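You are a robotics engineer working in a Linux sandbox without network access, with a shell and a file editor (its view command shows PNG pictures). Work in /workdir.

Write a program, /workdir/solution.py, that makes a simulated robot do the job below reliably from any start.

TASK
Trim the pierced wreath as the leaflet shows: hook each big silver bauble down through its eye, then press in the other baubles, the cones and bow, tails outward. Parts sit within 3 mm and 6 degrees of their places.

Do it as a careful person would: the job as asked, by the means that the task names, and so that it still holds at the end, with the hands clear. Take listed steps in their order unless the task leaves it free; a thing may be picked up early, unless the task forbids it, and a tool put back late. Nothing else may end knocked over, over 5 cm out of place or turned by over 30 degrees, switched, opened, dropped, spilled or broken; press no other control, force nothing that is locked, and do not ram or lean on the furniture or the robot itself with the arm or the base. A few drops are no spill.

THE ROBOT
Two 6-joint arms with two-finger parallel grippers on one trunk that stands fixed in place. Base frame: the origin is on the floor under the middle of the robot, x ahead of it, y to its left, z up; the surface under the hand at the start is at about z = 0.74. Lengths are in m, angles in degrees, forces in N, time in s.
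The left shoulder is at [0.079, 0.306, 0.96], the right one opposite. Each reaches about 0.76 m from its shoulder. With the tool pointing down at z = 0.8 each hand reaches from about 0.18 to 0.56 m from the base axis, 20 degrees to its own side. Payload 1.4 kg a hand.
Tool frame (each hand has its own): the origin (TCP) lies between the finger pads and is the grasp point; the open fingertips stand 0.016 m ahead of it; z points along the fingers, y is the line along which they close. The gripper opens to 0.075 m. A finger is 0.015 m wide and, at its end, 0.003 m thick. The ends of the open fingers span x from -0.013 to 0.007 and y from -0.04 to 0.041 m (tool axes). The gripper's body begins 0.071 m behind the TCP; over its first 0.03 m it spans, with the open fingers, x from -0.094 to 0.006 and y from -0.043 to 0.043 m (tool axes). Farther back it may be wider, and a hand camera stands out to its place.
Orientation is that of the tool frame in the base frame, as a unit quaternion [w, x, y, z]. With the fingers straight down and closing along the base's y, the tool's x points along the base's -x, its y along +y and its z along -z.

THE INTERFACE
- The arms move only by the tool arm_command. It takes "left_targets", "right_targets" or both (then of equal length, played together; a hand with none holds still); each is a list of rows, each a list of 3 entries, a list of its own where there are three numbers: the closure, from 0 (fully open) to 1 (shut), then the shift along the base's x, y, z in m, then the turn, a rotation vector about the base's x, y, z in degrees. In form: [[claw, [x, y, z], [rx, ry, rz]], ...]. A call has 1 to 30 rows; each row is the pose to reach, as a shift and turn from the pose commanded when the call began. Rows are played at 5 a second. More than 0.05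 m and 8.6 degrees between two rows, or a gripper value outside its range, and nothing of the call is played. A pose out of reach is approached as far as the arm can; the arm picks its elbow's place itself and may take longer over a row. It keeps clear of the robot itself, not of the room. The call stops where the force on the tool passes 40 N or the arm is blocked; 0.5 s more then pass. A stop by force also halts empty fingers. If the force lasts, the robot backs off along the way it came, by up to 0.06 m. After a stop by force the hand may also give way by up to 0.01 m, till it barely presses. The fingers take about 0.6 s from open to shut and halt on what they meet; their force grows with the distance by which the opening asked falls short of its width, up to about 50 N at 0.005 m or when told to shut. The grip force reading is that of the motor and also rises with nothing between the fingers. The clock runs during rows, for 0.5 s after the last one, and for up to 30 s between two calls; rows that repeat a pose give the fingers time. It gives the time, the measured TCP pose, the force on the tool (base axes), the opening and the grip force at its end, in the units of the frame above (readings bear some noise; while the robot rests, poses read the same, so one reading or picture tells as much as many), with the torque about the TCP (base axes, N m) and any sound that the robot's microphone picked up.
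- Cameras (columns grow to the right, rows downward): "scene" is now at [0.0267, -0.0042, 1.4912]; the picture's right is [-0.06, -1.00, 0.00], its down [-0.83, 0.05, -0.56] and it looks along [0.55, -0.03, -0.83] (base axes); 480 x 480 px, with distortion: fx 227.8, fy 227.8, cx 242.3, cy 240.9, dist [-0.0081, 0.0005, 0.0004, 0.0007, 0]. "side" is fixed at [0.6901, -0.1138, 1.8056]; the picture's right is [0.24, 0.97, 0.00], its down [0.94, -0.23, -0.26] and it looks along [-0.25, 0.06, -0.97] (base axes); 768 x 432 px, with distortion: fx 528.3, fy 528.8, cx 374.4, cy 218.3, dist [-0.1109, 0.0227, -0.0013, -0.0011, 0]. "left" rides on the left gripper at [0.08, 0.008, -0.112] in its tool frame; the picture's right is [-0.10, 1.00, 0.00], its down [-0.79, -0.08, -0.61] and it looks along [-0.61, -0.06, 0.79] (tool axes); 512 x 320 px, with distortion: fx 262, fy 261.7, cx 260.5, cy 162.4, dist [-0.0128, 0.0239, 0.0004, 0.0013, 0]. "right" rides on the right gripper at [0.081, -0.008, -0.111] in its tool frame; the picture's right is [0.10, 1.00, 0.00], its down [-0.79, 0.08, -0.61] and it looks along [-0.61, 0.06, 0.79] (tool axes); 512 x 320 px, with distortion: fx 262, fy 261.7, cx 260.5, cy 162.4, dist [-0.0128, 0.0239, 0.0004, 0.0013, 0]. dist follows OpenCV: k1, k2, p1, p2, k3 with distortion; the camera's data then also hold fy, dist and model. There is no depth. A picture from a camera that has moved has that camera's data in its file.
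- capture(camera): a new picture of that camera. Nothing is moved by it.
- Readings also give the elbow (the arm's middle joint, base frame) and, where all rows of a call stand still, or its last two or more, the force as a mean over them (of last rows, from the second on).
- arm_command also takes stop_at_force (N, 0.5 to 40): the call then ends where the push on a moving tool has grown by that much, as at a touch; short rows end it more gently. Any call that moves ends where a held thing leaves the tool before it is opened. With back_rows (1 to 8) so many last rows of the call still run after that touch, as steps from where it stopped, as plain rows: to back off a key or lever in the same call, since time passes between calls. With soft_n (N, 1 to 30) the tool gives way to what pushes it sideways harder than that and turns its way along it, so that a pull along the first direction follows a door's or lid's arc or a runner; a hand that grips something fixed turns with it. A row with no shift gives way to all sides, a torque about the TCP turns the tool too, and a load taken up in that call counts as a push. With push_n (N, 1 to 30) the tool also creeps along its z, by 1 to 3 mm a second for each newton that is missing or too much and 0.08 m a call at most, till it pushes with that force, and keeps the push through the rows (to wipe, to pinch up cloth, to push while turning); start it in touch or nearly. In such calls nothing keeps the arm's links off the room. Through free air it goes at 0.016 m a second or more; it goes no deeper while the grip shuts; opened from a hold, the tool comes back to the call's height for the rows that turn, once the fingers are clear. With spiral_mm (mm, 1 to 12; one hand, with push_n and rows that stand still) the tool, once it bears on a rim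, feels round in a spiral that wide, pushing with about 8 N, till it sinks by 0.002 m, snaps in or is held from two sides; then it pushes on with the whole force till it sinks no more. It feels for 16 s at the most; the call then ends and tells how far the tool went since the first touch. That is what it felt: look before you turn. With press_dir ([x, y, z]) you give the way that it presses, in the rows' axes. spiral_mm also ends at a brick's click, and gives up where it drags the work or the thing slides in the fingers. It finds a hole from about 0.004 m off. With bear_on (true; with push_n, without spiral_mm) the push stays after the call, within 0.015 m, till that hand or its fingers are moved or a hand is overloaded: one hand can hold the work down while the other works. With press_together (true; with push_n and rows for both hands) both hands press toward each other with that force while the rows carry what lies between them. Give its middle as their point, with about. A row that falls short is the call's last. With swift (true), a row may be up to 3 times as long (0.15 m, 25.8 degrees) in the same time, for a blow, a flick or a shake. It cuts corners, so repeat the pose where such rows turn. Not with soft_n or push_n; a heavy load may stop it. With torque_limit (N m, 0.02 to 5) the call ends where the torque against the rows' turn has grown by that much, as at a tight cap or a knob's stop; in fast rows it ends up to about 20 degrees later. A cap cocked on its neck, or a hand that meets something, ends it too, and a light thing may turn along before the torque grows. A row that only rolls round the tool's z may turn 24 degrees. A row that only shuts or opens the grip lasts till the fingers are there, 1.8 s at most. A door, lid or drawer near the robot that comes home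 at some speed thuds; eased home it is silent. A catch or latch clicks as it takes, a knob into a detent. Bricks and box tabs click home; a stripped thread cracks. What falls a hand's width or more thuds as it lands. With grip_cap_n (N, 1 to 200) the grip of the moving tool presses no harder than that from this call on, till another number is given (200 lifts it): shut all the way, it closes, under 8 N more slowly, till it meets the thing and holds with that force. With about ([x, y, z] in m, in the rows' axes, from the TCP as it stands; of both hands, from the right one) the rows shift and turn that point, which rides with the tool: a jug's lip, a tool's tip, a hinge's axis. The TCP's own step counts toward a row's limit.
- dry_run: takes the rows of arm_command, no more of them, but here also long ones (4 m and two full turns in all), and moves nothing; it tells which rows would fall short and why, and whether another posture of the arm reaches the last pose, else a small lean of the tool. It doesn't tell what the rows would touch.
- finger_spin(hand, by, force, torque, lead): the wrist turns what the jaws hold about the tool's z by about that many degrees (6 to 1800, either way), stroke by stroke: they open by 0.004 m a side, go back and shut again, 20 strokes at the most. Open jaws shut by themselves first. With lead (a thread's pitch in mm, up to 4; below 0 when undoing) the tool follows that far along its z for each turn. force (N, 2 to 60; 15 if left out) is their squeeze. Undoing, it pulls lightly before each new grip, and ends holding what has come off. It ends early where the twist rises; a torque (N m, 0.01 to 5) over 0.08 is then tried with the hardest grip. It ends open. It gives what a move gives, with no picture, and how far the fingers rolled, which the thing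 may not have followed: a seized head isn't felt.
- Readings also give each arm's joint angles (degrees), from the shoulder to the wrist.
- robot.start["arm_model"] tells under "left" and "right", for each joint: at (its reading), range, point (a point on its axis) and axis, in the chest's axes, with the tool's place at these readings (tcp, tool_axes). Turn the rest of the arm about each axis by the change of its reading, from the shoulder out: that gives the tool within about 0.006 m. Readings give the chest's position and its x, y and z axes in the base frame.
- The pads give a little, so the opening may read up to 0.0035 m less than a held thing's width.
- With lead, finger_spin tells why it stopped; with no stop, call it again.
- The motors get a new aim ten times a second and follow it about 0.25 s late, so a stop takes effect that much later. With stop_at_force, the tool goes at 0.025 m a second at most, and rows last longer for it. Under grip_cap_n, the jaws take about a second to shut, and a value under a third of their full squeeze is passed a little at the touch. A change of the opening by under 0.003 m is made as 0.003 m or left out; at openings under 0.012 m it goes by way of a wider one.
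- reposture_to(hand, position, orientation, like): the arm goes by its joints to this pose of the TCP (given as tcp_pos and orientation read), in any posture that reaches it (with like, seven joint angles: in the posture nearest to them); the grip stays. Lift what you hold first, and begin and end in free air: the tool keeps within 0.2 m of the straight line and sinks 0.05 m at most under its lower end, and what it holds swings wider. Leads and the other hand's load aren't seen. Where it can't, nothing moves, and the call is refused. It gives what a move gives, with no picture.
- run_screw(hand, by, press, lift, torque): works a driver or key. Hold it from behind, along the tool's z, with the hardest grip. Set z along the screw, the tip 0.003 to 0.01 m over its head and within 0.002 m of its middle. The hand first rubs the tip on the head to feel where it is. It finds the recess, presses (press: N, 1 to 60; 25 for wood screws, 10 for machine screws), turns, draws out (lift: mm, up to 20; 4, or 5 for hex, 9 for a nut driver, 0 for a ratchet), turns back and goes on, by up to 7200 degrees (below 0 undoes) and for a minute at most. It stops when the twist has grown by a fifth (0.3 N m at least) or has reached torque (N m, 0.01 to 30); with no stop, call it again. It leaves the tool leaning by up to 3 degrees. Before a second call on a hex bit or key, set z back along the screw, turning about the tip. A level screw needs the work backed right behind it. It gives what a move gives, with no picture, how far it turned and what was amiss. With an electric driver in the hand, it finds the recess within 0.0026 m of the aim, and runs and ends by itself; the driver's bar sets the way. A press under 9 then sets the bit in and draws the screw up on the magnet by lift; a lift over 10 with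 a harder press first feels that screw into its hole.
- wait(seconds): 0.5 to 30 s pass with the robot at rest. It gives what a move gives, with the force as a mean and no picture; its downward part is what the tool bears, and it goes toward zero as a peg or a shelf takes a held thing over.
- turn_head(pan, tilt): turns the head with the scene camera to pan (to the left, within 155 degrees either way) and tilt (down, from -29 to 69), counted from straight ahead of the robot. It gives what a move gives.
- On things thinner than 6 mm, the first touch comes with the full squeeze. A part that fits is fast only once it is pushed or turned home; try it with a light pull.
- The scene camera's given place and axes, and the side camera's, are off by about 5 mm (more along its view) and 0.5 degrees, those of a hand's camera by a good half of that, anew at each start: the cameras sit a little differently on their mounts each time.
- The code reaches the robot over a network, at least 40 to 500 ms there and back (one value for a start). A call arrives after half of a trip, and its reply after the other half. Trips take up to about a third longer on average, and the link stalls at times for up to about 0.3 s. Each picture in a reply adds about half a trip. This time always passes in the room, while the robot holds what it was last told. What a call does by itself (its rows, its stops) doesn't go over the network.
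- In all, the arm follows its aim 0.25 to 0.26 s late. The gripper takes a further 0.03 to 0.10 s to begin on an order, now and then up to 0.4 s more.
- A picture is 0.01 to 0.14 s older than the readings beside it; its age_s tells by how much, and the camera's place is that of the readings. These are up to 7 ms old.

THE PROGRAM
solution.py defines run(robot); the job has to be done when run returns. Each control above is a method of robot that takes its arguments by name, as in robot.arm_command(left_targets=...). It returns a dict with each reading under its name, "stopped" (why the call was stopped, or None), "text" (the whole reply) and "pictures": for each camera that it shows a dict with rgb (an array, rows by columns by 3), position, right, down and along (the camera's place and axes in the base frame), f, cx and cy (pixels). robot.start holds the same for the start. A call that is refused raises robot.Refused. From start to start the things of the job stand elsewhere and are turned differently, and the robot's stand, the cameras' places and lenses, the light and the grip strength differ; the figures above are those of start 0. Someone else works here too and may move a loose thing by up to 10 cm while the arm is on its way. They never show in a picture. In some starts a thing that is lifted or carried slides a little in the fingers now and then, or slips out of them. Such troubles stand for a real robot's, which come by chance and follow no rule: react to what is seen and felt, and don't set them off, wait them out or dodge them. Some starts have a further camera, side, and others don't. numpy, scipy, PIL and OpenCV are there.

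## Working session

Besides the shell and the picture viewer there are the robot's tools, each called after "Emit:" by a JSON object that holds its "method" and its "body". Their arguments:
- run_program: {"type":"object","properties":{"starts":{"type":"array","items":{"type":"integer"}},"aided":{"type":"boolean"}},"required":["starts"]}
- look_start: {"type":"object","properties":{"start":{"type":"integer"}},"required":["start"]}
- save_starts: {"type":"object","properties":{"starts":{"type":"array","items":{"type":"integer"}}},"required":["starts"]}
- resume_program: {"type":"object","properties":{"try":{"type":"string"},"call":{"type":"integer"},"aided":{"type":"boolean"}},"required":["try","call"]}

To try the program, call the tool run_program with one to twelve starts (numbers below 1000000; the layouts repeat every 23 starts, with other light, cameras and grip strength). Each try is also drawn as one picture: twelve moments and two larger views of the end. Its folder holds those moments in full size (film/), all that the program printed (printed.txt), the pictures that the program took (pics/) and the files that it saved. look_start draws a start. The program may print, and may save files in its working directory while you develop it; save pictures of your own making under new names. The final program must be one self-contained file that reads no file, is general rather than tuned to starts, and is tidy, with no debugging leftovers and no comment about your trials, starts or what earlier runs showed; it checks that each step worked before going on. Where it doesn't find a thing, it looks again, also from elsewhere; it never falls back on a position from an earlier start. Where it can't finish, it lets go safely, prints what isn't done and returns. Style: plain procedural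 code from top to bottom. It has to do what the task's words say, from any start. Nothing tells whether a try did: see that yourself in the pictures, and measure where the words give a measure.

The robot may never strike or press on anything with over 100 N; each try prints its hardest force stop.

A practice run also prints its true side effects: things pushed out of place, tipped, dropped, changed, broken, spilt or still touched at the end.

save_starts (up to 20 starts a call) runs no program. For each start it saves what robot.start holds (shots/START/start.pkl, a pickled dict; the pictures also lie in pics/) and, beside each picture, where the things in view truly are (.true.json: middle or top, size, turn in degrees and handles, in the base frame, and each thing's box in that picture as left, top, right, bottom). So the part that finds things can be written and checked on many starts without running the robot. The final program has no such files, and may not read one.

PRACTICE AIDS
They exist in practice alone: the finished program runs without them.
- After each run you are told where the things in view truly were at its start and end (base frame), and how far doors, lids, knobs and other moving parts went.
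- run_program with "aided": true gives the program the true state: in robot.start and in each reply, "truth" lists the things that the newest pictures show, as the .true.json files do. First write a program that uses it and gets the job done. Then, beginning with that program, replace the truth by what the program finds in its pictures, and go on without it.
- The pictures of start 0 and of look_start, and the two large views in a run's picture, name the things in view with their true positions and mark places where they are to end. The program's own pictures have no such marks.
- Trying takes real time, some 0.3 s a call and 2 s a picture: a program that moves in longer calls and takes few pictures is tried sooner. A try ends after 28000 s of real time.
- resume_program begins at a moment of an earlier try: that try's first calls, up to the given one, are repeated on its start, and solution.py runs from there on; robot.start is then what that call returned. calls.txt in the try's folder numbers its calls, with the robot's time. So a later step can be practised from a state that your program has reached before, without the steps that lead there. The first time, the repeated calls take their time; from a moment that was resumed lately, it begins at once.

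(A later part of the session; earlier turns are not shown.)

```bash
cd /workdir && cat src/i_carry.py
```

```text
# ---------------------------------------------------------------- taking and putting

FIRM_GRIP, LEG_GRIP, LIGHT_GRIP = 35, 12, 8
GIVE = {"hook": 2 * MM}
TURNS_IN_HAND = (0, 9, -9, 18, -18, 30, -30, 44, -44)


def approach(part, leg, gap):
    """Bring the open hand over a part and see from there just where it is; gives the correction to the wreath's frame."""
    arm, goal = leg.arm, part.pose @ leg.grip
    hover = joints_for(arm, shifted(goal, APPROACH * way_out(goal)))
    make_way(arm, hover)
    set_fingers(arm, gap)
    travel(arm, hover)
    check_boards([view := look(arm)])
    correction = register(view) if is_on_wreath(part.pose) else np.eye(4)
    fit = fit_part(part, [view], part.pose, spring([1.2 * MM, 1.2 * MM, 0.4 * MM], 0.7 * DEG), (6, 4, 3, 2))
    print("  before the grip", difference(fit.pose, part.pose) * np.repeat([1e3, 1 / DEG], 3), fit.met, fit.expected)  #D
    if fit.met.sum() < 0.35 * fit.expected.sum() and not part.snapped:
        raise Trouble(f"the {part.kind} part has moved")
    part.pose = settled(part.shape, fit.pose)
    return correction


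def touch_down(arm, goal):
    """Lower the fingertips onto what lies under the pose goal; if they slide or stay high, do it again."""
    aimed = goal
    for attempts_left in (2, 1, 0):
        near = on_arc(arm, aimed, PINCH, 2.5 * MM)
        glide(arm, near)
        steer(arm, near, PINCH, MM, 2 * MM)
        sink(arm, aimed, PINCH)
        bear(arm, -3 * UP, PINCH)
        if miss_at(arm, goal, PINCH)[2] < -1.5 * MM:
            bear(arm, -5 * UP, PINCH)
        relax(arm)
        miss = miss_at(arm, goal, PINCH)[:3]
        if miss[2] < -(4 + 2 * attempts_left) * MM:
            raise Trouble(f"the {arm.name} hand does not get down")
        if norm(miss[:2]) < 2 * MM and miss[2] > -2.5 * MM or not attempts_left:
            return
        print("  slid", miss * 1e3)  #D
        glide(arm, shifted(tool_of(arm), 4 * MM * UP))
        aimed = shifted(aimed, miss * [0.5, 0.5, 0])


def reach_in(arm, goal, way, low):
    """Bring the hand into a pose from the given way; where that is low, down till the fingertips touch."""
    ready = short_of(arm, goal, PINCH, 0.022 * way)
    glide(arm, ready, PINCH, 0.008)
    steer(arm, ready, PINCH, 1.5 * MM, 5 * MM)
    if low:
        touch_down(arm, goal)
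    else:
        glide(arm, goal)
        steer(arm, goal, PINCH, MM, 2 * MM)
    dev_show(arm, "at grip %s" % (miss_at(arm, goal, PINCH) * np.repeat([1e3, 1 / DEG], 3)))  #D


def is_low(part, leg):
    """Whether the fingertips come down on what the part lies on."""
    return placed(part.pose @ leg.grip, hand_spheres(leg.width))[:, 2].min() - support(part.pose[None, :3, 3])[0][0] < 2 * MM


def is_askew(leg):
    return norm(difference(leg.grip, leg.squared)[3:]) > 3 * DEG


def back_off(arm, width, way):
    """Open the fingers a little beyond a width and draw them back along a way."""
    relax(arm)
    set_fingers(arm, max(arm.gap + 0.002, width) + 2 * RELEASE)
    start = tool_of(arm)
    glide(arm, short_of(arm, start, PINCH, 0.022 * way))
    glide(arm, shifted(start, APPROACH * way), PINCH, 0.008)


def close_on(part, leg, T, way, low):
    """Bring the fingers around a part at the pose T and shut them on it."""
    arm = leg.arm
    try:
        reach_in(arm, T @ leg.grip, way, low)
        off = difference(inverse(tool_of(arm)) @ T, inverse(leg.grip))
        set_fingers(arm, 0, grip_cap_n=LIGHT_GRIP if is_askew(leg) else LEG_GRIP if by_legs(part, leg.width) else FIRM_GRIP)
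        dev_show(arm, "closed on %.1f" % (leg.width * 1e3))  #D
        if not leg.width - GIVE.get(part.kind, 0.005) < arm.gap < leg.width + 0.003 + 0.002 * is_askew(leg):
            raise Trouble(f"the {part.kind} part was not gripped as planned")
    except Trouble:
        back_off(arm, leg.width + PLAY, way)
        raise
    part.holder, part.width, part.gap = arm, leg.width, arm.gap
    part.in_hand = nudged(inverse(leg.grip), off * [1, 0, not low, 0, 1, 0])


def take(part, leg):
    """Grip a part as planned; gives the correction from the arm's frame to the wreath's."""
    correction = approach(part, leg, leg.width + 2 * PLAY)
    T = inverse(correction) @ part.pose
    close_on(part, leg, T, way_out(T @ leg.grip), is_low(part, leg))
    return correction


def rake(part, stroke):
    """Push or draw a lying part with the fingertips to where it is easier to grip."""
    arm, correction = stroke.arm, approach(part, stroke, stroke.width)
    start, low = inverse(correction) @ part.pose @ stroke.grip, is_low(part, stroke)
    try:
        reach_in(arm, start, way_out(start), low)
        part.pose, part.strokes = stroke.rests[0], part.strokes + 1
        for shift in np.linspace(0, stroke.shift, int(norm(stroke.shift) / 0.025) + 2)[1:]:
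            glide(arm, shifted(start, shift - low * MM * UP), PINCH, 0.004)
        dev_show(arm, "raked %s" % (miss_at(arm, shifted(start, stroke.shift), PINCH)[:3] * 1e3))  #D
    finally:
        end = tool_of(arm)
        glide(arm, shifted(end, 0.01 * way_up(end) - 0.002 * unit(stroke.shift)))
        glide(arm, shifted(end, APPROACH * way_up(end)), PINCH, 0.008)


def has_slipped(part):
    """Whether the fingers have closed further on a held part: it may then hang in them any way, or be gone."""
    return abs(part.holder.gap - part.gap) > 0.001 + 0.05 * part.gap


def check_grip(part):
    if has_slipped(part):
        raise Trouble(f"the {part.kind} part has slipped in the fingers")


def set_upright(part):
    """Right a gripped part that leans in a hole: if it were pulled so, it would jam and take the hole along."""
    arm = part.holder
    pivot = carry(part.in_hand, part.shape.marks[:1] + 0.01 * UP)[0]
    lean = np.cross((tool_of(arm) @ part.in_hand)[:3, 2], UP)
    if norm(lean) > 1.5 * DEG:
        goal = nudged(tool_of(arm) @ pose(pivot), np.r_[MM * UP, lean]) @ pose(-pivot)
        glide(arm, goal, pivot)
        steer(arm, goal, pivot, MM, 3 * MM)


def is_inserted(part):
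    """Whether the stem or leg of a held part is in a hole of the wreath."""
    return part.kind != "silver" and depth_of(part, tool_of(part.holder) @ part.in_hand) > 3 * MM


def draw_out(part):
    """Draw a held part straight up from the wreath; if that comes along, put it back and let go."""
    arm, inserted = part.holder, is_inserted(part)
    start, tip = tool_of(arm), carry(part.in_hand, part.shape.marks[:1])[0]
    glide(arm, shifted(start, (depth_of(part, start @ part.in_hand) + 0.01) * UP), tip, 0.003)
    if inserted:
        world.wreath_sure = False
        try:
            register(look(arm))
        except WreathLost:
            glide(arm, start, tip)
            let_go(part)
            raise


def lift(part, leg):
    """Lift a gripped part; if it slips, put it back."""
    arm, standing = part.holder, part.kind != "silver" and part.pose[2, 2] > np.cos(15 * DEG)
    start, tip = tool_of(arm), carry(part.in_hand, part.shape.marks[:1])[0] if standing else PINCH
    if standing:
        set_upright(part)
    upright = tool_of(arm)
    if is_inserted(part):
        draw_out(part)
    try:
        glide(arm, shifted(upright, 0.04 * way_up(upright)), tip, 0.004 if standing else 0.007)
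        if is_askew(leg):
            set_fingers(arm, 0, grip_cap_n=FIRM_GRIP)
            part.gap, part.in_hand = max(arm.gap, part.width - 0.002), inverse(leg.squared)
        check_grip(part)
    except Trouble:
        glide(arm, shifted(start, 0.002 * UP), tip)
        let_go(part)
        raise
    part.presses, part.snapped = 0, False


def watch(part, marks, across, views):
    """A picture of some marks on or near a held part from the other hand, best along the direction across and from
    another side than in the earlier views."""
    holder, arm, middle = part.holder, other_arm(part.holder), marks[len(marks) // 2 - 1]
    q, cameras = standpoints(arm, middle, 0.14, 0.42, 72 * DEG)
    eyes, earlier = cameras[:, :3, 3], unit(np.array([view.pose[:3, 3] for view in views]) - middle)
    hand = [carry(tool_of(holder), piece) for piece in gripper_pieces(holder.gap) + BODY_PIECES]
    shown = clear_of(hand, eyes[:, None], marks) * (0.5 + 0.5 * plain_behind(eyes, marks))
    covers = np.vstack([placed(tool_of(holder) @ part.in_hand, part.shape.spheres), *part_spheres()])
    shown *= np.array([in_sight(mark, eyes, covers[covers[:, 3] > 0.01]) for mark in marks]).T
    sights = unit(eyes - middle)
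    merit = 5 * np.abs(sights @ across) + 4 * np.minimum(norm(sights[:, None] - earlier).min(1), 0.5) - norm(eyes - middle) / 0.07
    return look_from_best(arm, q, merit + 10 * shown.mean(1))


def watch_tip(part, fit):
    """A picture of a held part's stem, leg or eye from the other hand, across the way in which its fit is doubtful."""
    marks = carry(tool_of(part.holder) @ part.in_hand, np.linspace(part.shape.marks[0], part.shape.root, 6))
    doubtful = np.r_[np.linalg.eigh(tip_doubt(part, fit))[1][:, 1], 0]
    return watch(part, marks, np.cross(doubtful, unit(marks[0] - marks[-1])) if part.kind != "silver" else UP, part.views)


def fit_in_hand(part, views, tool, angles):
    """The best fit of a held part, which may have slid in the fingers or turned about the line between them."""
    R, free = np.kron(np.eye(2), tool[:3, :3]), 8 * DEG if part.kind in ("red", "gold") or part.width < 0.005 else 2 * DEG
    stiffness = R @ spring([1.5 * MM, 0.4 * MM * views[0].slack, 1.5 * MM], [free, 5 * DEG, free]) @ R.T
    fits, merits = [], []
    for angle in angles:
        turned = pose(PINCH) @ turn(1, angle * DEG) @ pose(-PINCH)
        fits.append(fit := fit_part(part, views, tool @ turned @ part.in_hand, stiffness))
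        merits.append(merit_of(part.shape, fit) - abs(angle) / 4)
        if is_certain(part, fit) and angle == 0:
            break
    return fits[np.argmax(merits)]


def tip_doubt(part, fit):
    """The covariance of where a fit has the part's tip, as seen from above."""
    lever = np.c_[np.eye(3), np.cross(np.eye(3), fit.pose[:3, :3] @ part.shape.marks[0]).T][:2]
    return lever @ fit.covariance @ lever.T


def is_certain(part, fit):
    """Whether a fit has clearly met the part's stem, leg or eye, from sides enough to tell where its tip is."""
    return proof_of(part.shape, fit) > 9 and np.linalg.eigvalsh(tip_doubt(part, fit))[1] < (1.1 * MM) ** 2


def accept_in_hand(part, fit, tool):
    """Go by a fit of a held part from now on; if that is poor, the part counts as slipped."""
    if share_met(fit) < 0.3:
        part.gap = OPENING
        raise Trouble(f"the {part.kind} part is not seen in the fingers")
    part.in_hand = inverse(tool) @ fit.pose


def measure_in_hand(part):
    """See from both hands how a part sits in the fingers; gives the correction from the arm's frame to the wreath's."""
    arm = part.holder
    part.views = [look(arm)]
    correction = register(part.views[0])
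    tool = correction @ tool_of(arm)
    fit = fit_in_hand(part, part.views, tool, [0])
    for _ in range(3):
        try:
            part.views.append(view := watch_tip(part, fit))
        except Trouble as trouble:
            print(trouble)
            continue
        register(view)
        fit = fit_in_hand(part, part.views, tool, TURNS_IN_HAND)
        print("  in hand", difference(inverse(tool) @ fit.pose, part.in_hand) * np.repeat([1e3, 1 / DEG], 3), fit.met, fit.expected, "proof %.0f" % proof_of(part.shape, fit), "doubt", np.linalg.eigvalsh(tip_doubt(part, fit)) ** .5 * 1e3, dev_truth(part))  #D
        if is_certain(part, fit):
            break
    dev_mark("hand", part, fit.pose, tool)  #D
    if not world.wreath_sure and not any(view.registered for view in part.views):
        raise WreathLost("the wreath is not made out")
    accept_in_hand(part, fit, tool)
    return correction


def depth_of(part, rest):
    """How far a part at rest reaches into the wreath."""
    spheres = placed(rest, part.shape.spheres)
    return max(WREATH_TOP - (spheres[:, 2] - spheres[:, 3]).min(), 0) * is_on_wreath(rest)


def spun_to_suit(part, rest):
    """A resting pose of a round part, spun about its axis so that the hand turns least."""
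    if part.kind in ROUND:
        R = rest[:3, :3].T @ (tool_of(part.holder) @ part.in_hand)[:3, :3]
        return rest @ turn(2, np.arctan2(R[1, 0] - R[0, 1], R[0, 0] + R[1, 1]))
    return rest


def eye_offset(T, place):
    """How far the eye of a bauble at the pose T lies aside from the hole of the hook that belongs to a place."""
    return (carry(T, EYE_MIDDLE) - carry(goals(place)[0], EYE_MIDDLE))[0] * [1, 1, 0]


def find_eye(hook, place, views):
    """See where the eye of the bauble in a place lies under a held hook, with more pictures while it is in doubt.
    Tells whether the bauble is there at all."""
    bauble, home = part_at(place), goals(place)[0]
    marks = carry(home, np.linspace(bauble.shape.marks[0], bauble.shape.root, 6))
    for looks_left in (3, 2, 1, 0):
        fits = [fit_part(bauble, [view for view in views if view.registered], home @ turn(2, angle * DEG),
                         spring(MM, np.array([3, 3, 2.5]) * DEG), (4, 3, 2, 2)) for angle in (-13, -5, 0, 5, 13)]
        proofs, eyes = np.array([proof_of(bauble.shape, fit) for fit in fits]), [eye_offset(fit.pose, place) for fit in fits]
        best, proof = fits[proofs.argmax()], proofs.max()
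        lead = proof - proofs[norm(eyes - eyes[proofs.argmax()]) > 4 * MM].max(initial=-20)
        print("  eye", eyes[proofs.argmax()] * 1e3, best.met, best.expected, "proof %.0f lead %.0f" % (proof, lead), dev_truth(bauble))  #D
        if proof > 8 and lead > 15 or not looks_left:
            break
        try:
            views = views + [watch(hook, marks, UP, views)]
            register(views[-1])
        except Trouble as trouble:
            print(trouble)
    if proof > 4 and lead > 10:
        bauble.pose = best.pose
    make_way(hook.holder, hook.holder.q, 0.045)
    return best.met[0] > 0.4 * best.expected[0] - 10 and proof > -12


def thread(hook, place, mouth, tip):
    """Bring the tip of a held hook straight down through the eye of the bauble in a place, and on over the hole."""
    arm, bauble = hook.holder, part_at(place)
    if not (find_eye(hook, place, hook.views) and norm(eye_offset(bauble.pose, place)) < 0.01) and bauble.doubts < 2:
        bauble.doubts, bauble.place = bauble.doubts + 1, None
        set_down(hook)
        raise Trouble("the silver bauble's eye is not over the hole")
    through = shifted(mouth, 0.85 * eye_offset(bauble.pose, place) + 3.5 * MM * UP)
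    ready = short_of(arm, through, tip, 0.011 * UP)
    glide(arm, ready, tip)
    steer(arm, ready, tip, 0.8 * MM, 4 * MM)
    dev_show(arm, "ready %s" % (miss_at(arm, ready, tip) * np.repeat([1e3, 1 / DEG], 3)))  #D
    for _ in range(2):
        if miss_at(arm, through, tip)[2] < -2 * MM:
            glide(arm, through, tip)
            dev_show(arm, "through %s" % (miss_at(arm, through, tip) * np.repeat([1e3, 1 / DEG], 3)))  #D
    steer(arm, on_arc(arm, mouth, tip, 3.5 * MM), tip, MM, 5 * MM)
    bauble.pose = goals(place)[0]


def is_threaded(hook, place):
    """Whether the leg of a held hook, with its tip in the hole, is inside the eye of the bauble in a place."""
    with suppress(WreathLost):
        register(view := look(hook.holder))
    find_eye(hook, place, [view])
    return norm(eye_offset(part_at(place).pose, place)) < 5.4 * MM


def lower(part, rest, place, correction):
    """Bring a held part down to its rest on the way to a place; tells whether it went in."""
    arm, depth = part.holder, depth_of(part, rest)
    goal = inverse(correction) @ rest @ inverse(part.in_hand)
    tip = carry(part.in_hand, part.shape.marks[:1] * (part.kind != "silver"))[0]
    loose = part.kind == "silver" or not depth
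    mouth, hooking = goal if loose else shifted(goal, (depth - MM) * UP), part.kind == "hook" and not loose
    if joint_room(joints_for(arm, shifted(goal, np.multiply.outer([-0.003, depth + 0.012], UP)))).min() < 0:
        raise Trouble(f"the {arm.name} arm does not reach down")
    if hooking:
        thread(part, place - 3, mouth, tip)
    else:
        above = on_arc(arm, mouth, tip, 4.5 * MM)
        ready = short_of(arm, above, tip, 0.008 * UP)
        glide(arm, ready, tip)
        steer(arm, ready, tip, 1.5 * MM, 4 * MM)
        glide(arm, above, tip)
        steer(arm, above, tip)
    dev_show(arm, "above %s" % (miss_at(arm, on_arc(arm, mouth, tip, 4.5 * MM), tip) * np.repeat([1e3, 1 / DEG], 3)))  #D
    stays = sink(arm, shifted(mouth, -3 * MM * UP * (not loose)), tip)
    dev_show(arm, "sunk %s stays %.1f" % (miss_at(arm, mouth, tip) * np.repeat([1e3, 1 / DEG], 3), stays * 1e3))  #D
    if hooking and not is_threaded(part, place - 3):
        return False
    if loose:
        bear(arm, -3 * UP * (depth > 0), tip)
        dev_show(arm, "bears %s" % (miss_at(arm, goal, tip) * np.repeat([1e3, 1 / DEG], 3)))  #D
        return -miss_at(arm, goal, tip)[2] < 3 * MM
    for force in (2, 4, 7):
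        if stays < 1.5 * MM:
            glide(arm, shifted(tool_of(arm), miss_at(arm, goal, tip)[2] * UP), tip, 0.003)
        bear(arm, -force * UP, tip)
        dev_show(arm, "bears %.1f %s" % (force, miss_at(arm, goal, tip) * np.repeat([1e3, 1 / DEG], 3)))  #D
        stays = -miss_at(arm, mouth, tip)[2] + 3 * MM
        if norm(miss_at(arm, goal, tip)[:2]) > 6 * MM:
            return False
        if -miss_at(arm, goal, tip)[2] < 0.45 * depth:
            return True
    return False


def press(part, arm, point):
    """Push down harder and harder till something snaps home. An aim far beyond the tool would stop the arm as blocked,
    so the pushes are short and no harder than its posture allows."""
    levers = leverage(arm, arm.q, point)[:3]
    start, most = tool_of(arm), 0.2 / norm(levers @ (levers[2] / STIFFNESS))
    part.presses += 1
    for force in (8, 14, 20, 26, 32):
        if "snap" not in world.heard and not part.snapped and norm(miss_at(arm, start, point)[:2]) < 5 * MM:
            bear(arm, -4 * UP, point, -min(force, most) * UP)
            dev_show(arm, "press %d" % min(force, most))  #D
    relax(arm)


def has_snapped(part, place):
    """Whether a part was heard to snap home; it then counts as placed, unless it is to be turned a certain way."""
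    part.snapped |= "snap" in world.heard
    if part.snapped and part.kind in ROUND:
        part.place = place
    return part.snapped


def let_go(part):
    arm = part.holder
    part.pose, part.holder = tool_of(arm) @ part.in_hand, None
    back_off(arm, part.width, way_out(tool_of(arm)))


def hand_over(part, taker):
    """Pass a held part to the other hand, which takes it as planned."""
    giver, arm, width = part.holder, taker.arm, part.width
    meeting = plan_meeting(part, taker)
    make_way(giver, meeting)
    travel(giver, meeting)
    check_grip(part)
    tool = tool_of(giver)
    set_fingers(arm, taker.width + 2 * PASS_PLAY)
    travel(arm, joints_for(arm, tool @ part.in_hand @ taker.grip @ pose(-STANDOFF * UP)))
    part.views = [look(giver), view := look(arm)]
    view.slack = 3
    if by_legs(part, width):
        view.free = np.maximum(view.free, blot(view, [carry(tool @ part.in_hand, part.shape.solids[0])], 16))
    fit = fit_in_hand(part, part.views, tool, TURNS_IN_HAND)
    print("  to pass", difference(inverse(tool) @ fit.pose, part.in_hand) * np.repeat([1e3, 1 / DEG], 3), fit.met, fit.expected, "proof %.0f" % proof_of(part.shape, fit), dev_truth(part))  #D
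    dev_mark("pass", part, fit.pose, tool)  #D
    accept_in_hand(part, fit, tool)
    if room_between((part.in_hand @ taker.grip)[None], np.array([width]), np.array([taker.width]))[0] < MM:
        raise Trouble(f"the {part.kind} part has moved in the fingers")
    view.slack = 0.3
    T = fit_part(part, [view], fit.pose, spring(1.5 * MM, 0.3 * DEG), (6, 4, 3, 2)).pose
    close_on(part, taker, T, -(T @ taker.grip)[:3, 2], False)
    back_off(giver, width, -tool[:3, 2])


def put(part, leg, place):
    """Carry a held part to its next rest on the way to a place, and leave it there."""
    arm = part.holder
    for _ in range(4):
        if leg.taker:
            return hand_over(part, leg.taker)
        depth = depth_of(part, leg.rest)
        hover = joints_for(arm, shifted(leg.rest, (depth + 0.016) * UP) @ inverse(part.in_hand))
        make_way(arm, hover)
        travel(arm, hover)
        check_grip(part)
        if not depth:
            check_boards([look(arm)])
        correction = measure_in_hand(part) if depth else np.eye(4)
        leg.rest = spun_to_suit(part, leg.rest)
        if norm(difference(inverse(correction) @ leg.rest, tool_of(arm) @ part.in_hand)[3:]) < 5 * DEG:
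            break
        leg = plan(part, goals(place)) or leg
    else:
        raise Trouble(f"the {part.kind} part keeps turning in the fingers")
    make_way(arm, arm.q, 0.045)
    world.heard = ""
    if not lower(part, shifted(leg.rest, leg.lift * UP), place, correction):
        relax(arm)
        draw_out(part)
        raise Trouble(f"the {part.kind} part does not go in")
    if leg.home and not leg.lift and part.kind != "silver":
        press(part, arm, carry(part.in_hand, part.shape.marks[:1])[0])
    home = leg.home and has_snapped(part, place)
    print("  left at", difference(correction @ tool_of(arm) @ part.in_hand, leg.rest) * np.repeat([1e3, 1 / DEG], 3))  #D
    let_go(part)
    part.pose, part.failures = shifted(leg.rest, leg.lift * UP * (leg.home and not home)), 0


def turn_home(part, place, correction):
    """Turn a gripped part that already stands in its place till it is as it should be, and press it home."""
    arm, pivot = part.holder, carry(part.in_hand, part.shape.marks[:1] * [1, 1, 0.5] * (part.kind != "silver"))[0]
    rest = nearest_goal(part, place)
    goal = inverse(correction) @ rest @ inverse(part.in_hand)
    level = shifted(goal, (MM - miss_at(arm, goal, pivot)[2]) * UP)
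    world.heard = ""
    glide(arm, level, pivot)
    steer(arm, level, pivot, MM, 3 * MM)
    dev_show(arm, "turned %s" % (miss_at(arm, goal, pivot) * np.repeat([1e3, 1 / DEG], 3)))  #D
    bear(arm, -3 * UP, pivot)
    if part.kind == "silver":
        part.presses += 1
    else:
        press(part, arm, pivot)
        has_snapped(part, place)
    let_go(part)
    part.pose = rest


def set_down(part):
    """Leave a held part on a free spot of the table, however it is held; a ball inside the ring, where it cannot roll off."""
    if is_inserted(part):
        return let_go(part)
    arm, count = part.holder, 2000
    T = np.concatenate([turn(2, any_angles(count)) @ tool_of(arm), downward(count, 40 * DEG)])
    inside = np.arange(2 * count) % 4 < 1
    T[:, :2, 3] = world.wreath[:2, 3] + random.uniform([-0.2, -0.4], [0.15, 0.3], (2 * count, 2)) * (1 - 0.9 * inside[:, None])
    spheres = placed(T, np.vstack([hand_spheres(arm.gap + 0.008), load_spheres(arm)]))
    drop = (spheres[..., 2] - spheres[..., 3]).min(1) - TABLE - 0.003
    T[:, 2, 3], spheres[..., 2] = T[:, 2, 3] - drop, spheres[..., 2] - drop[:, None]
    centres = (T @ part.in_hand)[:, :3, 3]
    heights, within = support(centres)
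    q, hover = joints_for(arm, T), joints_for(arm, shifted(T, APPROACH * UP))
    room = np.min([room_of(spheres, part, 0.02), within / 3, link_room(arm, q, part)], 0) - (heights > TABLE)
    effort = strain(q) + strain(hover) + joint_distance(arm.q, np.nan_to_num(q)) / 4 - inside * (part.shape.radius > 0)
    best = np.argmax(np.minimum(room, 0.02) - 10 * np.maximum(0.004 - room, 0) - 0.5 * centres[:, 2] - effort / 100)
    make_way(arm, hover[best])
    travel(arm, hover[best])
    glide(arm, T[best])
    let_go(part)
    part.pose[2, 3] = min(part.pose[2, 3], TABLE + part.shape.core + 0.005)


def poke(part, place):
    """Press a part that stands in its place home with the fingertips."""
    rest = nearest_goal(part, place)
    leg = plan_poke(part, rest)
    arm, correction = leg.arm, approach(part, leg, leg.width)
    T = inverse(correction) @ part.pose
    point = carry(inverse(leg.grip), np.array([POKES[part.kind][0]]) * MM)[0]
    goal = pose(carry(T @ leg.grip, point[None])[0], (rest @ leg.grip)[:3, :3]) @ pose(-point)
    near = on_arc(arm, goal, point, 3.5 * MM)
    ready = short_of(arm, near, point, 0.012 * UP)
    glide(arm, ready, point, 0.008)
    steer(arm, ready, point, 1.5 * MM, 4 * MM)
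    glide(arm, near, point)
    steer(arm, near, point, MM, 2 * MM)
    world.heard = ""
    dev_show(arm, "poke from %s" % (miss_at(arm, goal, point) * np.repeat([1e3, 1 / DEG], 3)))  #D
    sink(arm, goal, point)
    if (height := part.pose[2, 3] - rest[2, 3]) > 4 * MM:
        glide(arm, shifted(goal, (2 * MM - height) * UP), point, 0.003)
    bear(arm, -3 * UP, point)
    press(part, arm, point)
    if has_snapped(part, place):
        part.pose = rest
    glide(arm, shifted(tool_of(arm), 0.015 * UP))
    glide(arm, shifted(goal, APPROACH * UP), PINCH, 0.008)


def fit_swung(part, place, views, angles):
    """Find a seated hook, which can only have swung about its long leg, near one of some angles; tells whether it shows."""
    part.pose, fits = nearest_goal(part, place), []
    for T in swung(part, np.array(angles)):
        twist = np.r_[9 * MM * T[:3, 1], UP] * 10 * DEG
        fits.append(fit_part(part, views, T, np.linalg.inv(np.linalg.inv(spring(0.4 * MM, DEG)) + np.outer(twist, twist))))
    fit = max(fits, key=partial(merit_of, part.shape))
    print("  swung", difference(fit.pose, goals(place)[0]) * np.repeat([1e3, 1 / DEG], 3), fit.met, fit.expected, "sd %.1f" % (fit.covariance[5, 5] ** .5 / DEG), dev_truth(part))  #D
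    shows = fit.met.sum() > max(7, 0.45 * fit.expected.sum())
    part.pose = fit.pose if shows else part.pose
    return shows


def swing(part, place):
    """Swing a seated hook round with a fingertip, in steps that end as the pictures tell."""
    part.pose = nearest_goal(part, place)
    stroke = plan_swing(part, angle := swing_left(part, place))
    arm, sense, frame = stroke.arm, np.sign(angle), inverse(approach(part, stroke, abs(stroke.gap)))
    part.pose = nearest_goal(part, place)
    goal, late = frame @ part.pose @ stroke.grip, 0

    def meeting():
        tools, chances = beside_bead(part.pose, sense, angle - swing_left(part, place), stroke.style, stroke.gap)
        if chances[0] < 0.2:
            raise Trouble("the fingertip has lost the hook")
        return frame @ tools[0]

    try:
        reach_in(arm, goal, way_out(goal) if stroke.gap else way_up(goal), False)
        for _ in range(20):
            left = sense * (swing_left(part, place) - angle + stroke.angle)
            if left < 2.5 * DEG or late > 4 * MM or abs(miss_at(arm, goal, PINCH)[2]) > 4 * MM:
                break
            part.pose = swung(part, step := sense * min(0.6 * left, 15 * DEG))
            glide(arm, goal := shifted(meeting(), late * sense * part.pose[:3, 1]), PINCH, 0.003)
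            steer(arm, goal, PINCH, 0.7 * MM + 1.5 * MM * min(left, 1), 2 * MM)
            register(view := look(arm))
            if fit_swung(part, place, [view], [0, -1.2 * step]):
                late = max(-sense * miss_at(arm, meeting(), PINCH)[:3] @ part.pose[:3, 1], -2 * MM)
            dev_show(arm, "late %.1f %s" % (late * 1e3, miss_at(arm, goal, PINCH) * np.repeat([1e3, 1 / DEG], 3)))  #D
    finally:
        glide(arm, shifted(tool_of(arm), -4 * MM * sense * part.pose[:3, 1]))
        glide(arm, shifted(tool_of(arm), APPROACH * (way_out(goal) if stroke.gap else way_up(goal))), PINCH, 0.008)
```

```bash
cd /workdir && cat src/j_job.py; cat dv.py
```

```text
# ---------------------------------------------------------------- the job

TIME_LIMIT = 9000


def set_up():
    """Calibrate the arms and find everything on the table."""
    start_arms()
    for attempts_left in range(3, -1, -1):
        try:
            for arm in world.arms.values():
                park(arm)
            find_leaflet(overview := glance_at_wreath())
            find_surroundings(overview)
            calibrate()
            break
        except Trouble as trouble:
            print(trouble)
            if not attempts_left:
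                raise
    search_table(world.arms.values())


def stands_in(part, place):
    """Whether a part stands in the hole of a place, at whatever depth."""
    mouth = carry(world.wreath, polar(HOLE_CIRCLE, PLACES[place][1] * DEG)[None])
    if part.kind == "silver":
        return norm(part.pose[:3, 3] - goals(place)[0, :3, 3]) < 4 * MM
    along = carry(inverse(part.pose), mouth)[0] - part.shape.marks[0]
    return part.pose[2, 2] > np.cos(42 * DEG) and norm(along[:2]) < 4 * MM and along[2] > MM


def off_seat(part, place):
    """How far a part is from its place sideways and in height, whichever way it is turned."""
    local = carry(inverse(world.wreath), part.pose[None, :3, 3])[0] - polar(HOLE_CIRCLE, PLACES[place][1] * DEG)
    return np.abs([norm(local[:2]), local[2]] - np.array(SEATS[part.kind])[::2] * MM)


def is_fast(part, place):
    """Whether a part has been pressed or hooked into a place, so that the wreath would come along with it."""
    fixed = part.presses or part.snapped
    if part.kind == "silver":
        fixed = any(hook.kind == "hook" and is_fast(hook, place + 3) for hook in world.parts)
    return bool(fixed) and off_seat(part, place).max() < 4 * MM


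def is_seated(part, place):
    """Whether a part was heard to snap into a place, or shows as deep in it after much pressing."""
    return is_fast(part, place) and (part.snapped or part.presses > 2 and off_seat(part, place)[1] < 1.5 * MM)


def is_home(part, place):
    off = difference(part.pose, goals(place)[0])
    if part.kind == "silver":
        return norm(off[:3]) < 3 * MM and norm(off[3:]) < (4.5 + part.presses / 2 if is_fast(part, place) else 4 + (world.steps[place] > 5)) * DEG
    return is_seated(part, place) and (part.kind in ROUND or abs(off[5]) < 3.8 * DEG)


def is_lying(part):
    """Whether a part lies loose, not in a hole."""
    spheres = placed(part.pose, part.shape.spheres)
    return (spheres[:, 2] - spheres[:, 3]).min() > support(part.pose[None, :3, 3])[0][0] - 3 * MM


def free_parts(place):
    """The parts that may go to a place: of its kind and not in another place of that kind."""
    kind = PLACES[place][0]
    others = [other for other, (host, _) in enumerate(PLACES) if host == kind != "silver" and other != place]
    return [part for part in world.parts if part.kind == kind and part.place is None
            and (part.holder or not any(stands_in(part, other) for other in others))]


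def choose_part(place):
    """The part to go on with for a place: the one in hand, else the nearest that has not given trouble."""
    kind, goal = PLACES[place][0], goals(place)[0]
    if missing(kind) and not any(part.holder or part.failures < 5 for part in free_parts(place)):
        world.steps[place] += 3
        search_table(world.arms.values())
    if not free_parts(place):
        raise Trouble(f"no {kind} part is to be found")
    return min(free_parts(place), key=lambda part: (part.holder is None, not stands_in(part, place), part.failures // 5,
                                                    part is not world.current, norm(part.pose[:3, 3] - goal[:3, 3])))


def find_way(part, ends):
    """The next leg toward one of the poses ends, or None; the grips are drawn by chance, so a second search may find one."""
    return plan(part, ends) or plan(part, ends)


def go_on_with_held(part, place):
    if leg := not has_slipped(part) and not is_inserted(part) and find_way(part, goals(place)):
        put(part, leg, place)
    else:
        set_down(part)


def drive_home(part, place):
    """Press on a part that stands in its place, swing it round, or grip it there to turn and press it."""
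    rest = nearest_goal(part, place)
    off = difference(part.pose, rest)
    if part.kind == "hook" and is_seated(part, place):
        return swing(part, place)
    if part.kind == "silver" and norm(eye_offset(part.pose, place)) > 6 * MM:
        world.steps[place] += 5
        raise Trouble("the hook stands beside the eye")
    if part.kind != "silver" and abs(off[5]) < 3.5 * DEG and norm(off[3:]) < 15 * DEG and (part.failures + part.presses) % 3 < 2:
        return poke(part, place)
    leg = find_way(part, rest[None])
    if not leg or not leg.home:
        raise Trouble(f"there is no room to grip the {part.kind} part in its place")
    turn_home(part, place, take(part, leg))


def advance(place):
    """Take the next step toward filling a place."""
    part = world.current = choose_part(place)
    if part.holder:
        return go_on_with_held(part, place)
    known, stood = part.pose, stands_in(part, place)
    if not examine(part) or not is_new(part):
        if stood and part.doubts < 2:
            part.pose, part.doubts = known, part.doubts + 1
            raise WreathLost(f"the {part.kind} part does not show in its place")
        forget(part)
        if stood:
            search_table(world.arms.values())
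        adopt_parts(part.views, 2)
        raise Trouble(f"the {part.kind} part is not where it was")
    if part.kind == "hook" and is_seated(part, place):
        fit_swung(part, place, part.views, [0])
    off = difference(part.pose, nearest_goal(part, place))
    print("  off", off * np.repeat([1e3, 1 / DEG], 3), stands_in(part, place), is_fast(part, place))  #D
    dev_mark("seen", part, part.pose)  #D
    if is_home(part, place):
        part.place = place
        return
    if not any(part is free for free in free_parts(place)):
        return
    started = part.kind != "silver" and stands_in(part, place) and part.presses < 4 and norm(off[3:]) < 45 * DEG
    if started or is_fast(part, place):
        return drive_home(part, place)
    check_boards(part.views)
    check_neighbours(part)
    stroke = is_lying(part) and stands_up(part) and plan_stroke(part)
    leg = None if stroke else find_way(part, goals(place))
    if is_lying(part) and not stroke and (leg is None or part.failures > 2 + 2 * part.strokes):
        stroke = plan_stroke(part)
    if stroke:
        return rake(part, stroke)
    if leg is None:
        raise Trouble(f"there is no way to bring the {part.kind} part to its place")
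    take(part, leg)
    lift(part, leg)
    put(part, leg, place)


def is_due(place):
    """Whether a place is still to be filled, and can be: a hook needs its bauble."""
    return not part_at(place) and (PLACES[place][0] != "hook" or part_at(place - 3) is not None)


def fill(place, patience):
    """Work on a place till its part is home or so many steps have been spent on it."""
    while is_due(place) and world.steps[place] < patience and world.clock < TIME_LIMIT:
        print("STEP place", place, "n", world.robot.n, "t %.0f" % world.robot.clock)  #D
        world.steps[place] += 1
        try:
            try:
                advance(place)
                world.wreath_sure = world.boards_sure = False
            except WreathLost as trouble:
                print(trouble)
                find_wreath_again()
        except (Trouble, ValueError) as trouble:
            print(trouble)
            print(__import__("traceback").format_exc() * isinstance(trouble, ValueError), end="")  #D
            if world.current:
                world.current.failures += 1
        dev_checkpoint()  #D
    free_hands()
    for part in world.parts:
        part.views = []


def free_hands():
    """Set down whatever is held, or let it go where it is if there is no way to a free spot."""
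    for part in world.parts:
        for way in (set_down, set_down, set_down, let_go):
            try:
                if part.holder:
                    way(part)
            except Trouble as trouble:
                print(trouble)


def inspect():
    """Look over the wreath; a part that does not show as it should has to be looked at closely."""
    views = []
    for arm in [*world.arms.values()] * 2:
        views.append(look_at_wreath(arm, 0.24, 0.34))
        register(views[-1])
    for part in world.parts:
        if part.place is not None:
            home = nearest_goal(part, part.place) if part.kind in ROUND else goals(part.place)[0]
            fit = fit_part(part, views, home, spring(1.5 * MM, 3 * DEG), (4, 3, 2, 2))
            off = difference(fit.pose, home)
            print("  inspect", part.place, part.kind, off * np.repeat([1e3, 1 / DEG], 3), fit.met, fit.expected)  #D
            if fit.met.sum() < 0.35 * fit.expected.sum() or norm(off[:3]) > 3 * MM or norm(off[3:]) > 5 * DEG:
                part.place = None


def trim(count, patiences=(16, 36)):
    """Fill the first so many places in their order, and go over those again that are left."""
    for patience in patiences:
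        for place in range(count):
            fill(place, patience)


def recheck_big_baubles(patience):
    """The big baubles may have rolled in their seats since they were set."""
    for place in range(3):
        if part_at(place):
            part_at(place).place = None
            fill(place, world.steps[place] + patience)


def do_job():
    trim(3)
    trim(6)
    recheck_big_baubles(8)
    trim(len(PLACES))
    try:
        inspect()
    except WreathLost:
        find_wreath_again()
        inspect()
    trim(len(PLACES), [42])
    recheck_big_baubles(6)


def run(robot):
    world.robot = robot
    try:
        set_up()
        do_job()
    except Trouble as trouble:
        print(trouble)
    finish()


def finish():
    """Get the hands clear and tell what is left undone."""
    free_hands()
    for arm in world.arms.values():
        try:
            park(arm)
        except Trouble as trouble:
            print(trouble)
    for place, (kind, angle) in enumerate(PLACES):
        if not part_at(place):
            print(f"Not done: the {kind} part at {angle:.0f} degrees on the wreath.")
# helpers for the physical tests
import sys,time,pickle; sys.path.insert(0,'/workdir')
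import core as C, rec
from core import *
np.set_printoptions(precision=2,suppress=True,linewidth=200)
KIND={'big eyed bauble':'silver','beaded wreath hook':'hook','capless red bauble':'red','capless gold bauble':'gold','stemmed pine cone':'cone','velvet bow':'bow'}
N=dict(silver=3,hook=3,red=3,gold=3,cone=2,bow=1)
def setup():
    start_arms()
    for a in world.arms.values(): park(a)
    find_leaflet(glance_at_wreath())
    for k in range(3):
        try: V=calibrate(); break
        except Trouble as t:
            print(t)
            for a in world.arms.values(): park(a)
    S=[look()]
    for a in world.arms.values():
        s=survey(a); S+=s; park(a); find_board(a.name,S[0],s)
    world.floor=TABLE; V=S[1:]
    for k in N:
        c,m=likely_centres(SHAPES[k],V); F=[]
        for p,x in list(zip(c,m))[:N[k]+4]:
            part=new_part(k,pose(p)); W=best_views(V,p)
            if W: f=search_part(part,W,p); part.pose=f.pose; F.append((share_met(f)+x*.5,part))
        got=[]
        for x,p in sorted(F,key=lambda r:-r[0]):
            if len(got)<N[k] and all(norm(p.pose[:3,3]-o.pose[:3,3])>.02 for o in got): got.append(p); print(k,p.pose[:3,3]*1e3,'%.2f'%x)
        world.parts+=got
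    take_readings(world.robot.wait(seconds=.5))
    rec.checkpoint(C,'ck.pkl',S); print('calls',world.robot.n)
def resume(robot,d,name='ck.pkl'):
    x=rec.restore(C,f'/workdir/runs/{d}/{name}')
    for a in world.arms.values(): a.adrift=getattr(a,"adrift",False); a.lean=getattr(a,'lean',np.zeros(6)); a.leads=getattr(a,'leads',np.zeros((3,6))); a.lag_bias=a.lag_bias*~UNLOADED
    for p in world.parts:
        for k,x in vars(new_part(p.kind,p.pose)).items(): vars(p).setdefault(k,x)
    take_readings(robot.start); return x
def tr(kind,p):
    T=[t for t in world.robot.truth or [] if KIND.get(t['name'])==kind]
    if not T: return None
    t=min(T,key=lambda t:norm(np.array(t['centre'])-p)); return t['centre'],round(t['yaw'],1),t['tilt']
def inspect(part,arms,n=3):
    part.views=[]
    for k in range(n): look_closely(part,arms)
    f=search_part(part,part.views,part.pose[:3,3]); part.pose=f.pose
    print('seen',part.kind,part.pose[:3,3]*1e3,'z',part.pose[:3,2],'x',part.pose[:3,0],f.met,f.expected,tr(part.kind,part.pose[:3,3]))
def nearest(kind,p): return min((x for x in world.parts if x.kind==kind),key=lambda x:norm(x.pose[:2,3]-p[:2]))
def show(arm,t=''):
    print(t,'tool',tool_of(arm)[:3,3]*1e3,'F',arm.force,'lag',(arm.aim-arm.q)/DEG,'gap %.1f'%(arm.gap*1e3),arm.grip_force,world.heard.replace('None','').split()); world.heard=''
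def compare():
    """lists the parts against the truth of the newest scene picture"""
    T=world.robot.capture(camera='scene').get('truth') or []
    world.truth0=T; out=[]
    for t in T:
        k=KIND.get(t['name'])
        if k:
            d=[norm(p.pose[:3,3]-t['centre']) for p in world.parts if p.kind==k]
            if not d or min(d)>.022: out.append(('MISSED',k,t['centre']))
    say('parts',len(world.parts),'seen',len(T)-1,out)
def surroundings(s):
    import glob,json
    for d in sorted(glob.glob('/workdir/runs/0[345]*_start*'),key=lambda d:int(d.split('start')[1])!=s):
        F=[x for x in sorted(glob.glob(d+'/pics/*_scene.png'),key=lambda f:int(f.split('/')[-1].split('_')[0])) if '000_' not in x]
        if int(d.split('start')[1])%23==s%23 and F and len(glob.glob(d+'/pics/*'))>100 and d.split('/')[-1][:3] in ('046','050'): break
    f=F[0]; j=json.load(open(f[:-4]+'.json')) if glob.glob(f[:-4]+'.json') else json.load(open(d+'/pics/000_scene.json'))
    j['rgb']=cv2.imread(f)[...,::-1]; world.boxes.pop('back',0); find_surroundings(make_view(j))
def auto_resume(robot):
    """finds the checkpoint that belongs to the moment resumed; False at a fresh start"""
    import os,glob,re
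    world.robot=rec.Rec(robot); t=robot.start['clock']
    if t<5: return False
    s=int(re.search(r'start(\d+)',os.getcwd()).group(1)); best=[]
    for f in glob.glob(f'/workdir/runs/*_start{s}/ck*.pkl'):
        d=os.path.dirname(f); m=re.search(r'ck_(\d+)',f)
        if not os.path.exists(d+'/calls.txt'): continue
        L=open(d+'/calls.txt').read().splitlines(); n=int(m.group(1)) if m else len(L)
        if n<=len(L): best.append((abs(float(L[n-1].split()[1])-t),f))
    dt,f=min(best); say('resumed',f,dt); resume(robot,f.split('/')[-2],f.split('/')[-1])
    if f.endswith('/ck.pkl'): world.boxes.update(pickle.load(open('/workdir/v/boards.pkl','rb'))[s%23])
    if 'cup' not in world.boxes: surroundings(s)
    return True
def one_thread():
    import ctypes,glob,os
    for f in glob.glob(os.path.dirname(np.__file__)+'.libs/*openblas*'):
        L=ctypes.CDLL(f)
        for n in ('scipy_openblas_set_num_threads64_','openblas_set_num_threads64_','openblas_set_num_threads'):
            if hasattr(L,n): getattr(L,n)(1)
    cv2.setNumThreads(1)
one_thread()

def verdict(T):
    """truth list -> per place: offset in mm (radial, tangential, up), tilt, yaw"""
    W=[t for t in T if t['name']=='pierced wreath'][0]; keep=world.wreath
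    world.wreath=pose([*W['centre'][:2],WREATH_TOP])@turn(2,W['yaw']*DEG); out=[]; bad=[]
    for place,(kind,ang) in enumerate(PLACES):
        c={'silver':carry(turn(1,114*DEG),np.array([[0,0,9.3]]))[0],'hook':[0,0,-15.7],'red':[0,0,-5.3],'gold':[0,0,-5.3],'cone':[0,0,-5],'bow':[7.4,0,-10.3]}[kind]
        e=carry(goals(place)[0],np.array([c])*MM)[0]; L=[t for t in T if KIND.get(t['name'])==kind]
        if not L: bad.append((place,kind,'unseen')); continue
        t=min(L,key=lambda t:norm(t['centre']-e)); o=(t['centre']-e)@(world.wreath@turn(2,ang*DEG))[:3,:3]*1e3
        yaw=(t['yaw']-heading(goals(place)[0][:3,0])/DEG+180)%360-180
        if kind=='hook': yaw=(t['yaw']-W['yaw']+90+180)%360-180
        if kind=='bow': o[2]-=3
        out.append((place,kind,np.round(o).tolist(),t['tilt'],round(yaw)))
        if norm(o)>2.9 or abs(t['tilt']-114*(kind=='silver'))>4 or kind in('red','gold') and t['centre'][2]>.7855 or kind in('silver','bow','hook') and abs((yaw-90+180)%360-180)>4: bad.append(out[-1])
    world.wreath=keep; return out,bad
def skip_set_up(robot):
    import os,glob,re
    s=int(re.search(r'start(\d+)',os.getcwd()).group(1))
    F=sorted(glob.glob(f'/workdir/runs/037_start{s}/ck_*.pkl'),key=lambda f:int(re.search(r'ck_(\d+)',f).group(1)))[:1]+glob.glob(f'/workdir/runs/031_start{s}/ck.pkl')+glob.glob(f'/workdir/runs/030_start{s}/ck.pkl')
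    if not F: return False
    f=F[0]; rec.restore(C,f); world.robot.n=0
    if f.endswith('/ck.pkl'): world.boxes.update(pickle.load(open('/workdir/v/boards.pkl','rb'))[s%23])
    if 'cup' not in world.boxes: surroundings(s)
    for a in world.arms.values(): a.q=None; a.claw=0.0; a.adrift=False; a.way=np.zeros(6); a.lean=np.zeros(6); a.leads=np.zeros((3,6)); a.lag_bias=a.lag_bias*~UNLOADED
    for p in world.parts:
        for k,x in vars(new_part(p.kind,p.pose)).items(): vars(p).setdefault(k,x)
    take_readings(robot.start); world.floor=TABLE+.06
    for a in world.arms.values(): park(a)
    world.floor=TABLE; return True
def dev_run(robot,limit=3300,skip=True,job=None):
    import traceback
    try:
        fresh=not auto_resume(robot); world.robot.limit=limit; world.robot.clock=robot.start['clock']
        if fresh and not (skip and skip_set_up(robot)): set_up(); dev_checkpoint()
        (job or do_job)()
    except Trouble as t: say('TROUBLE',t)
    except rec.TimeUp: say('TIME UP')
    except Exception: say(traceback.format_exc()[-1200:]); C.print(traceback.format_exc())
    finish()
    T=world.robot.capture(camera='scene').get('truth')
    say('t %.0f'%world.robot.clock,'unfilled',[p for p in range(15) if not part_at(p)],'steps',[world.steps[p] for p in range(15)])
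    if T:
        out,bad=verdict(T); C.print('VERDICT',out); say('bad',[b for b in bad if part_at(b[0])])
```

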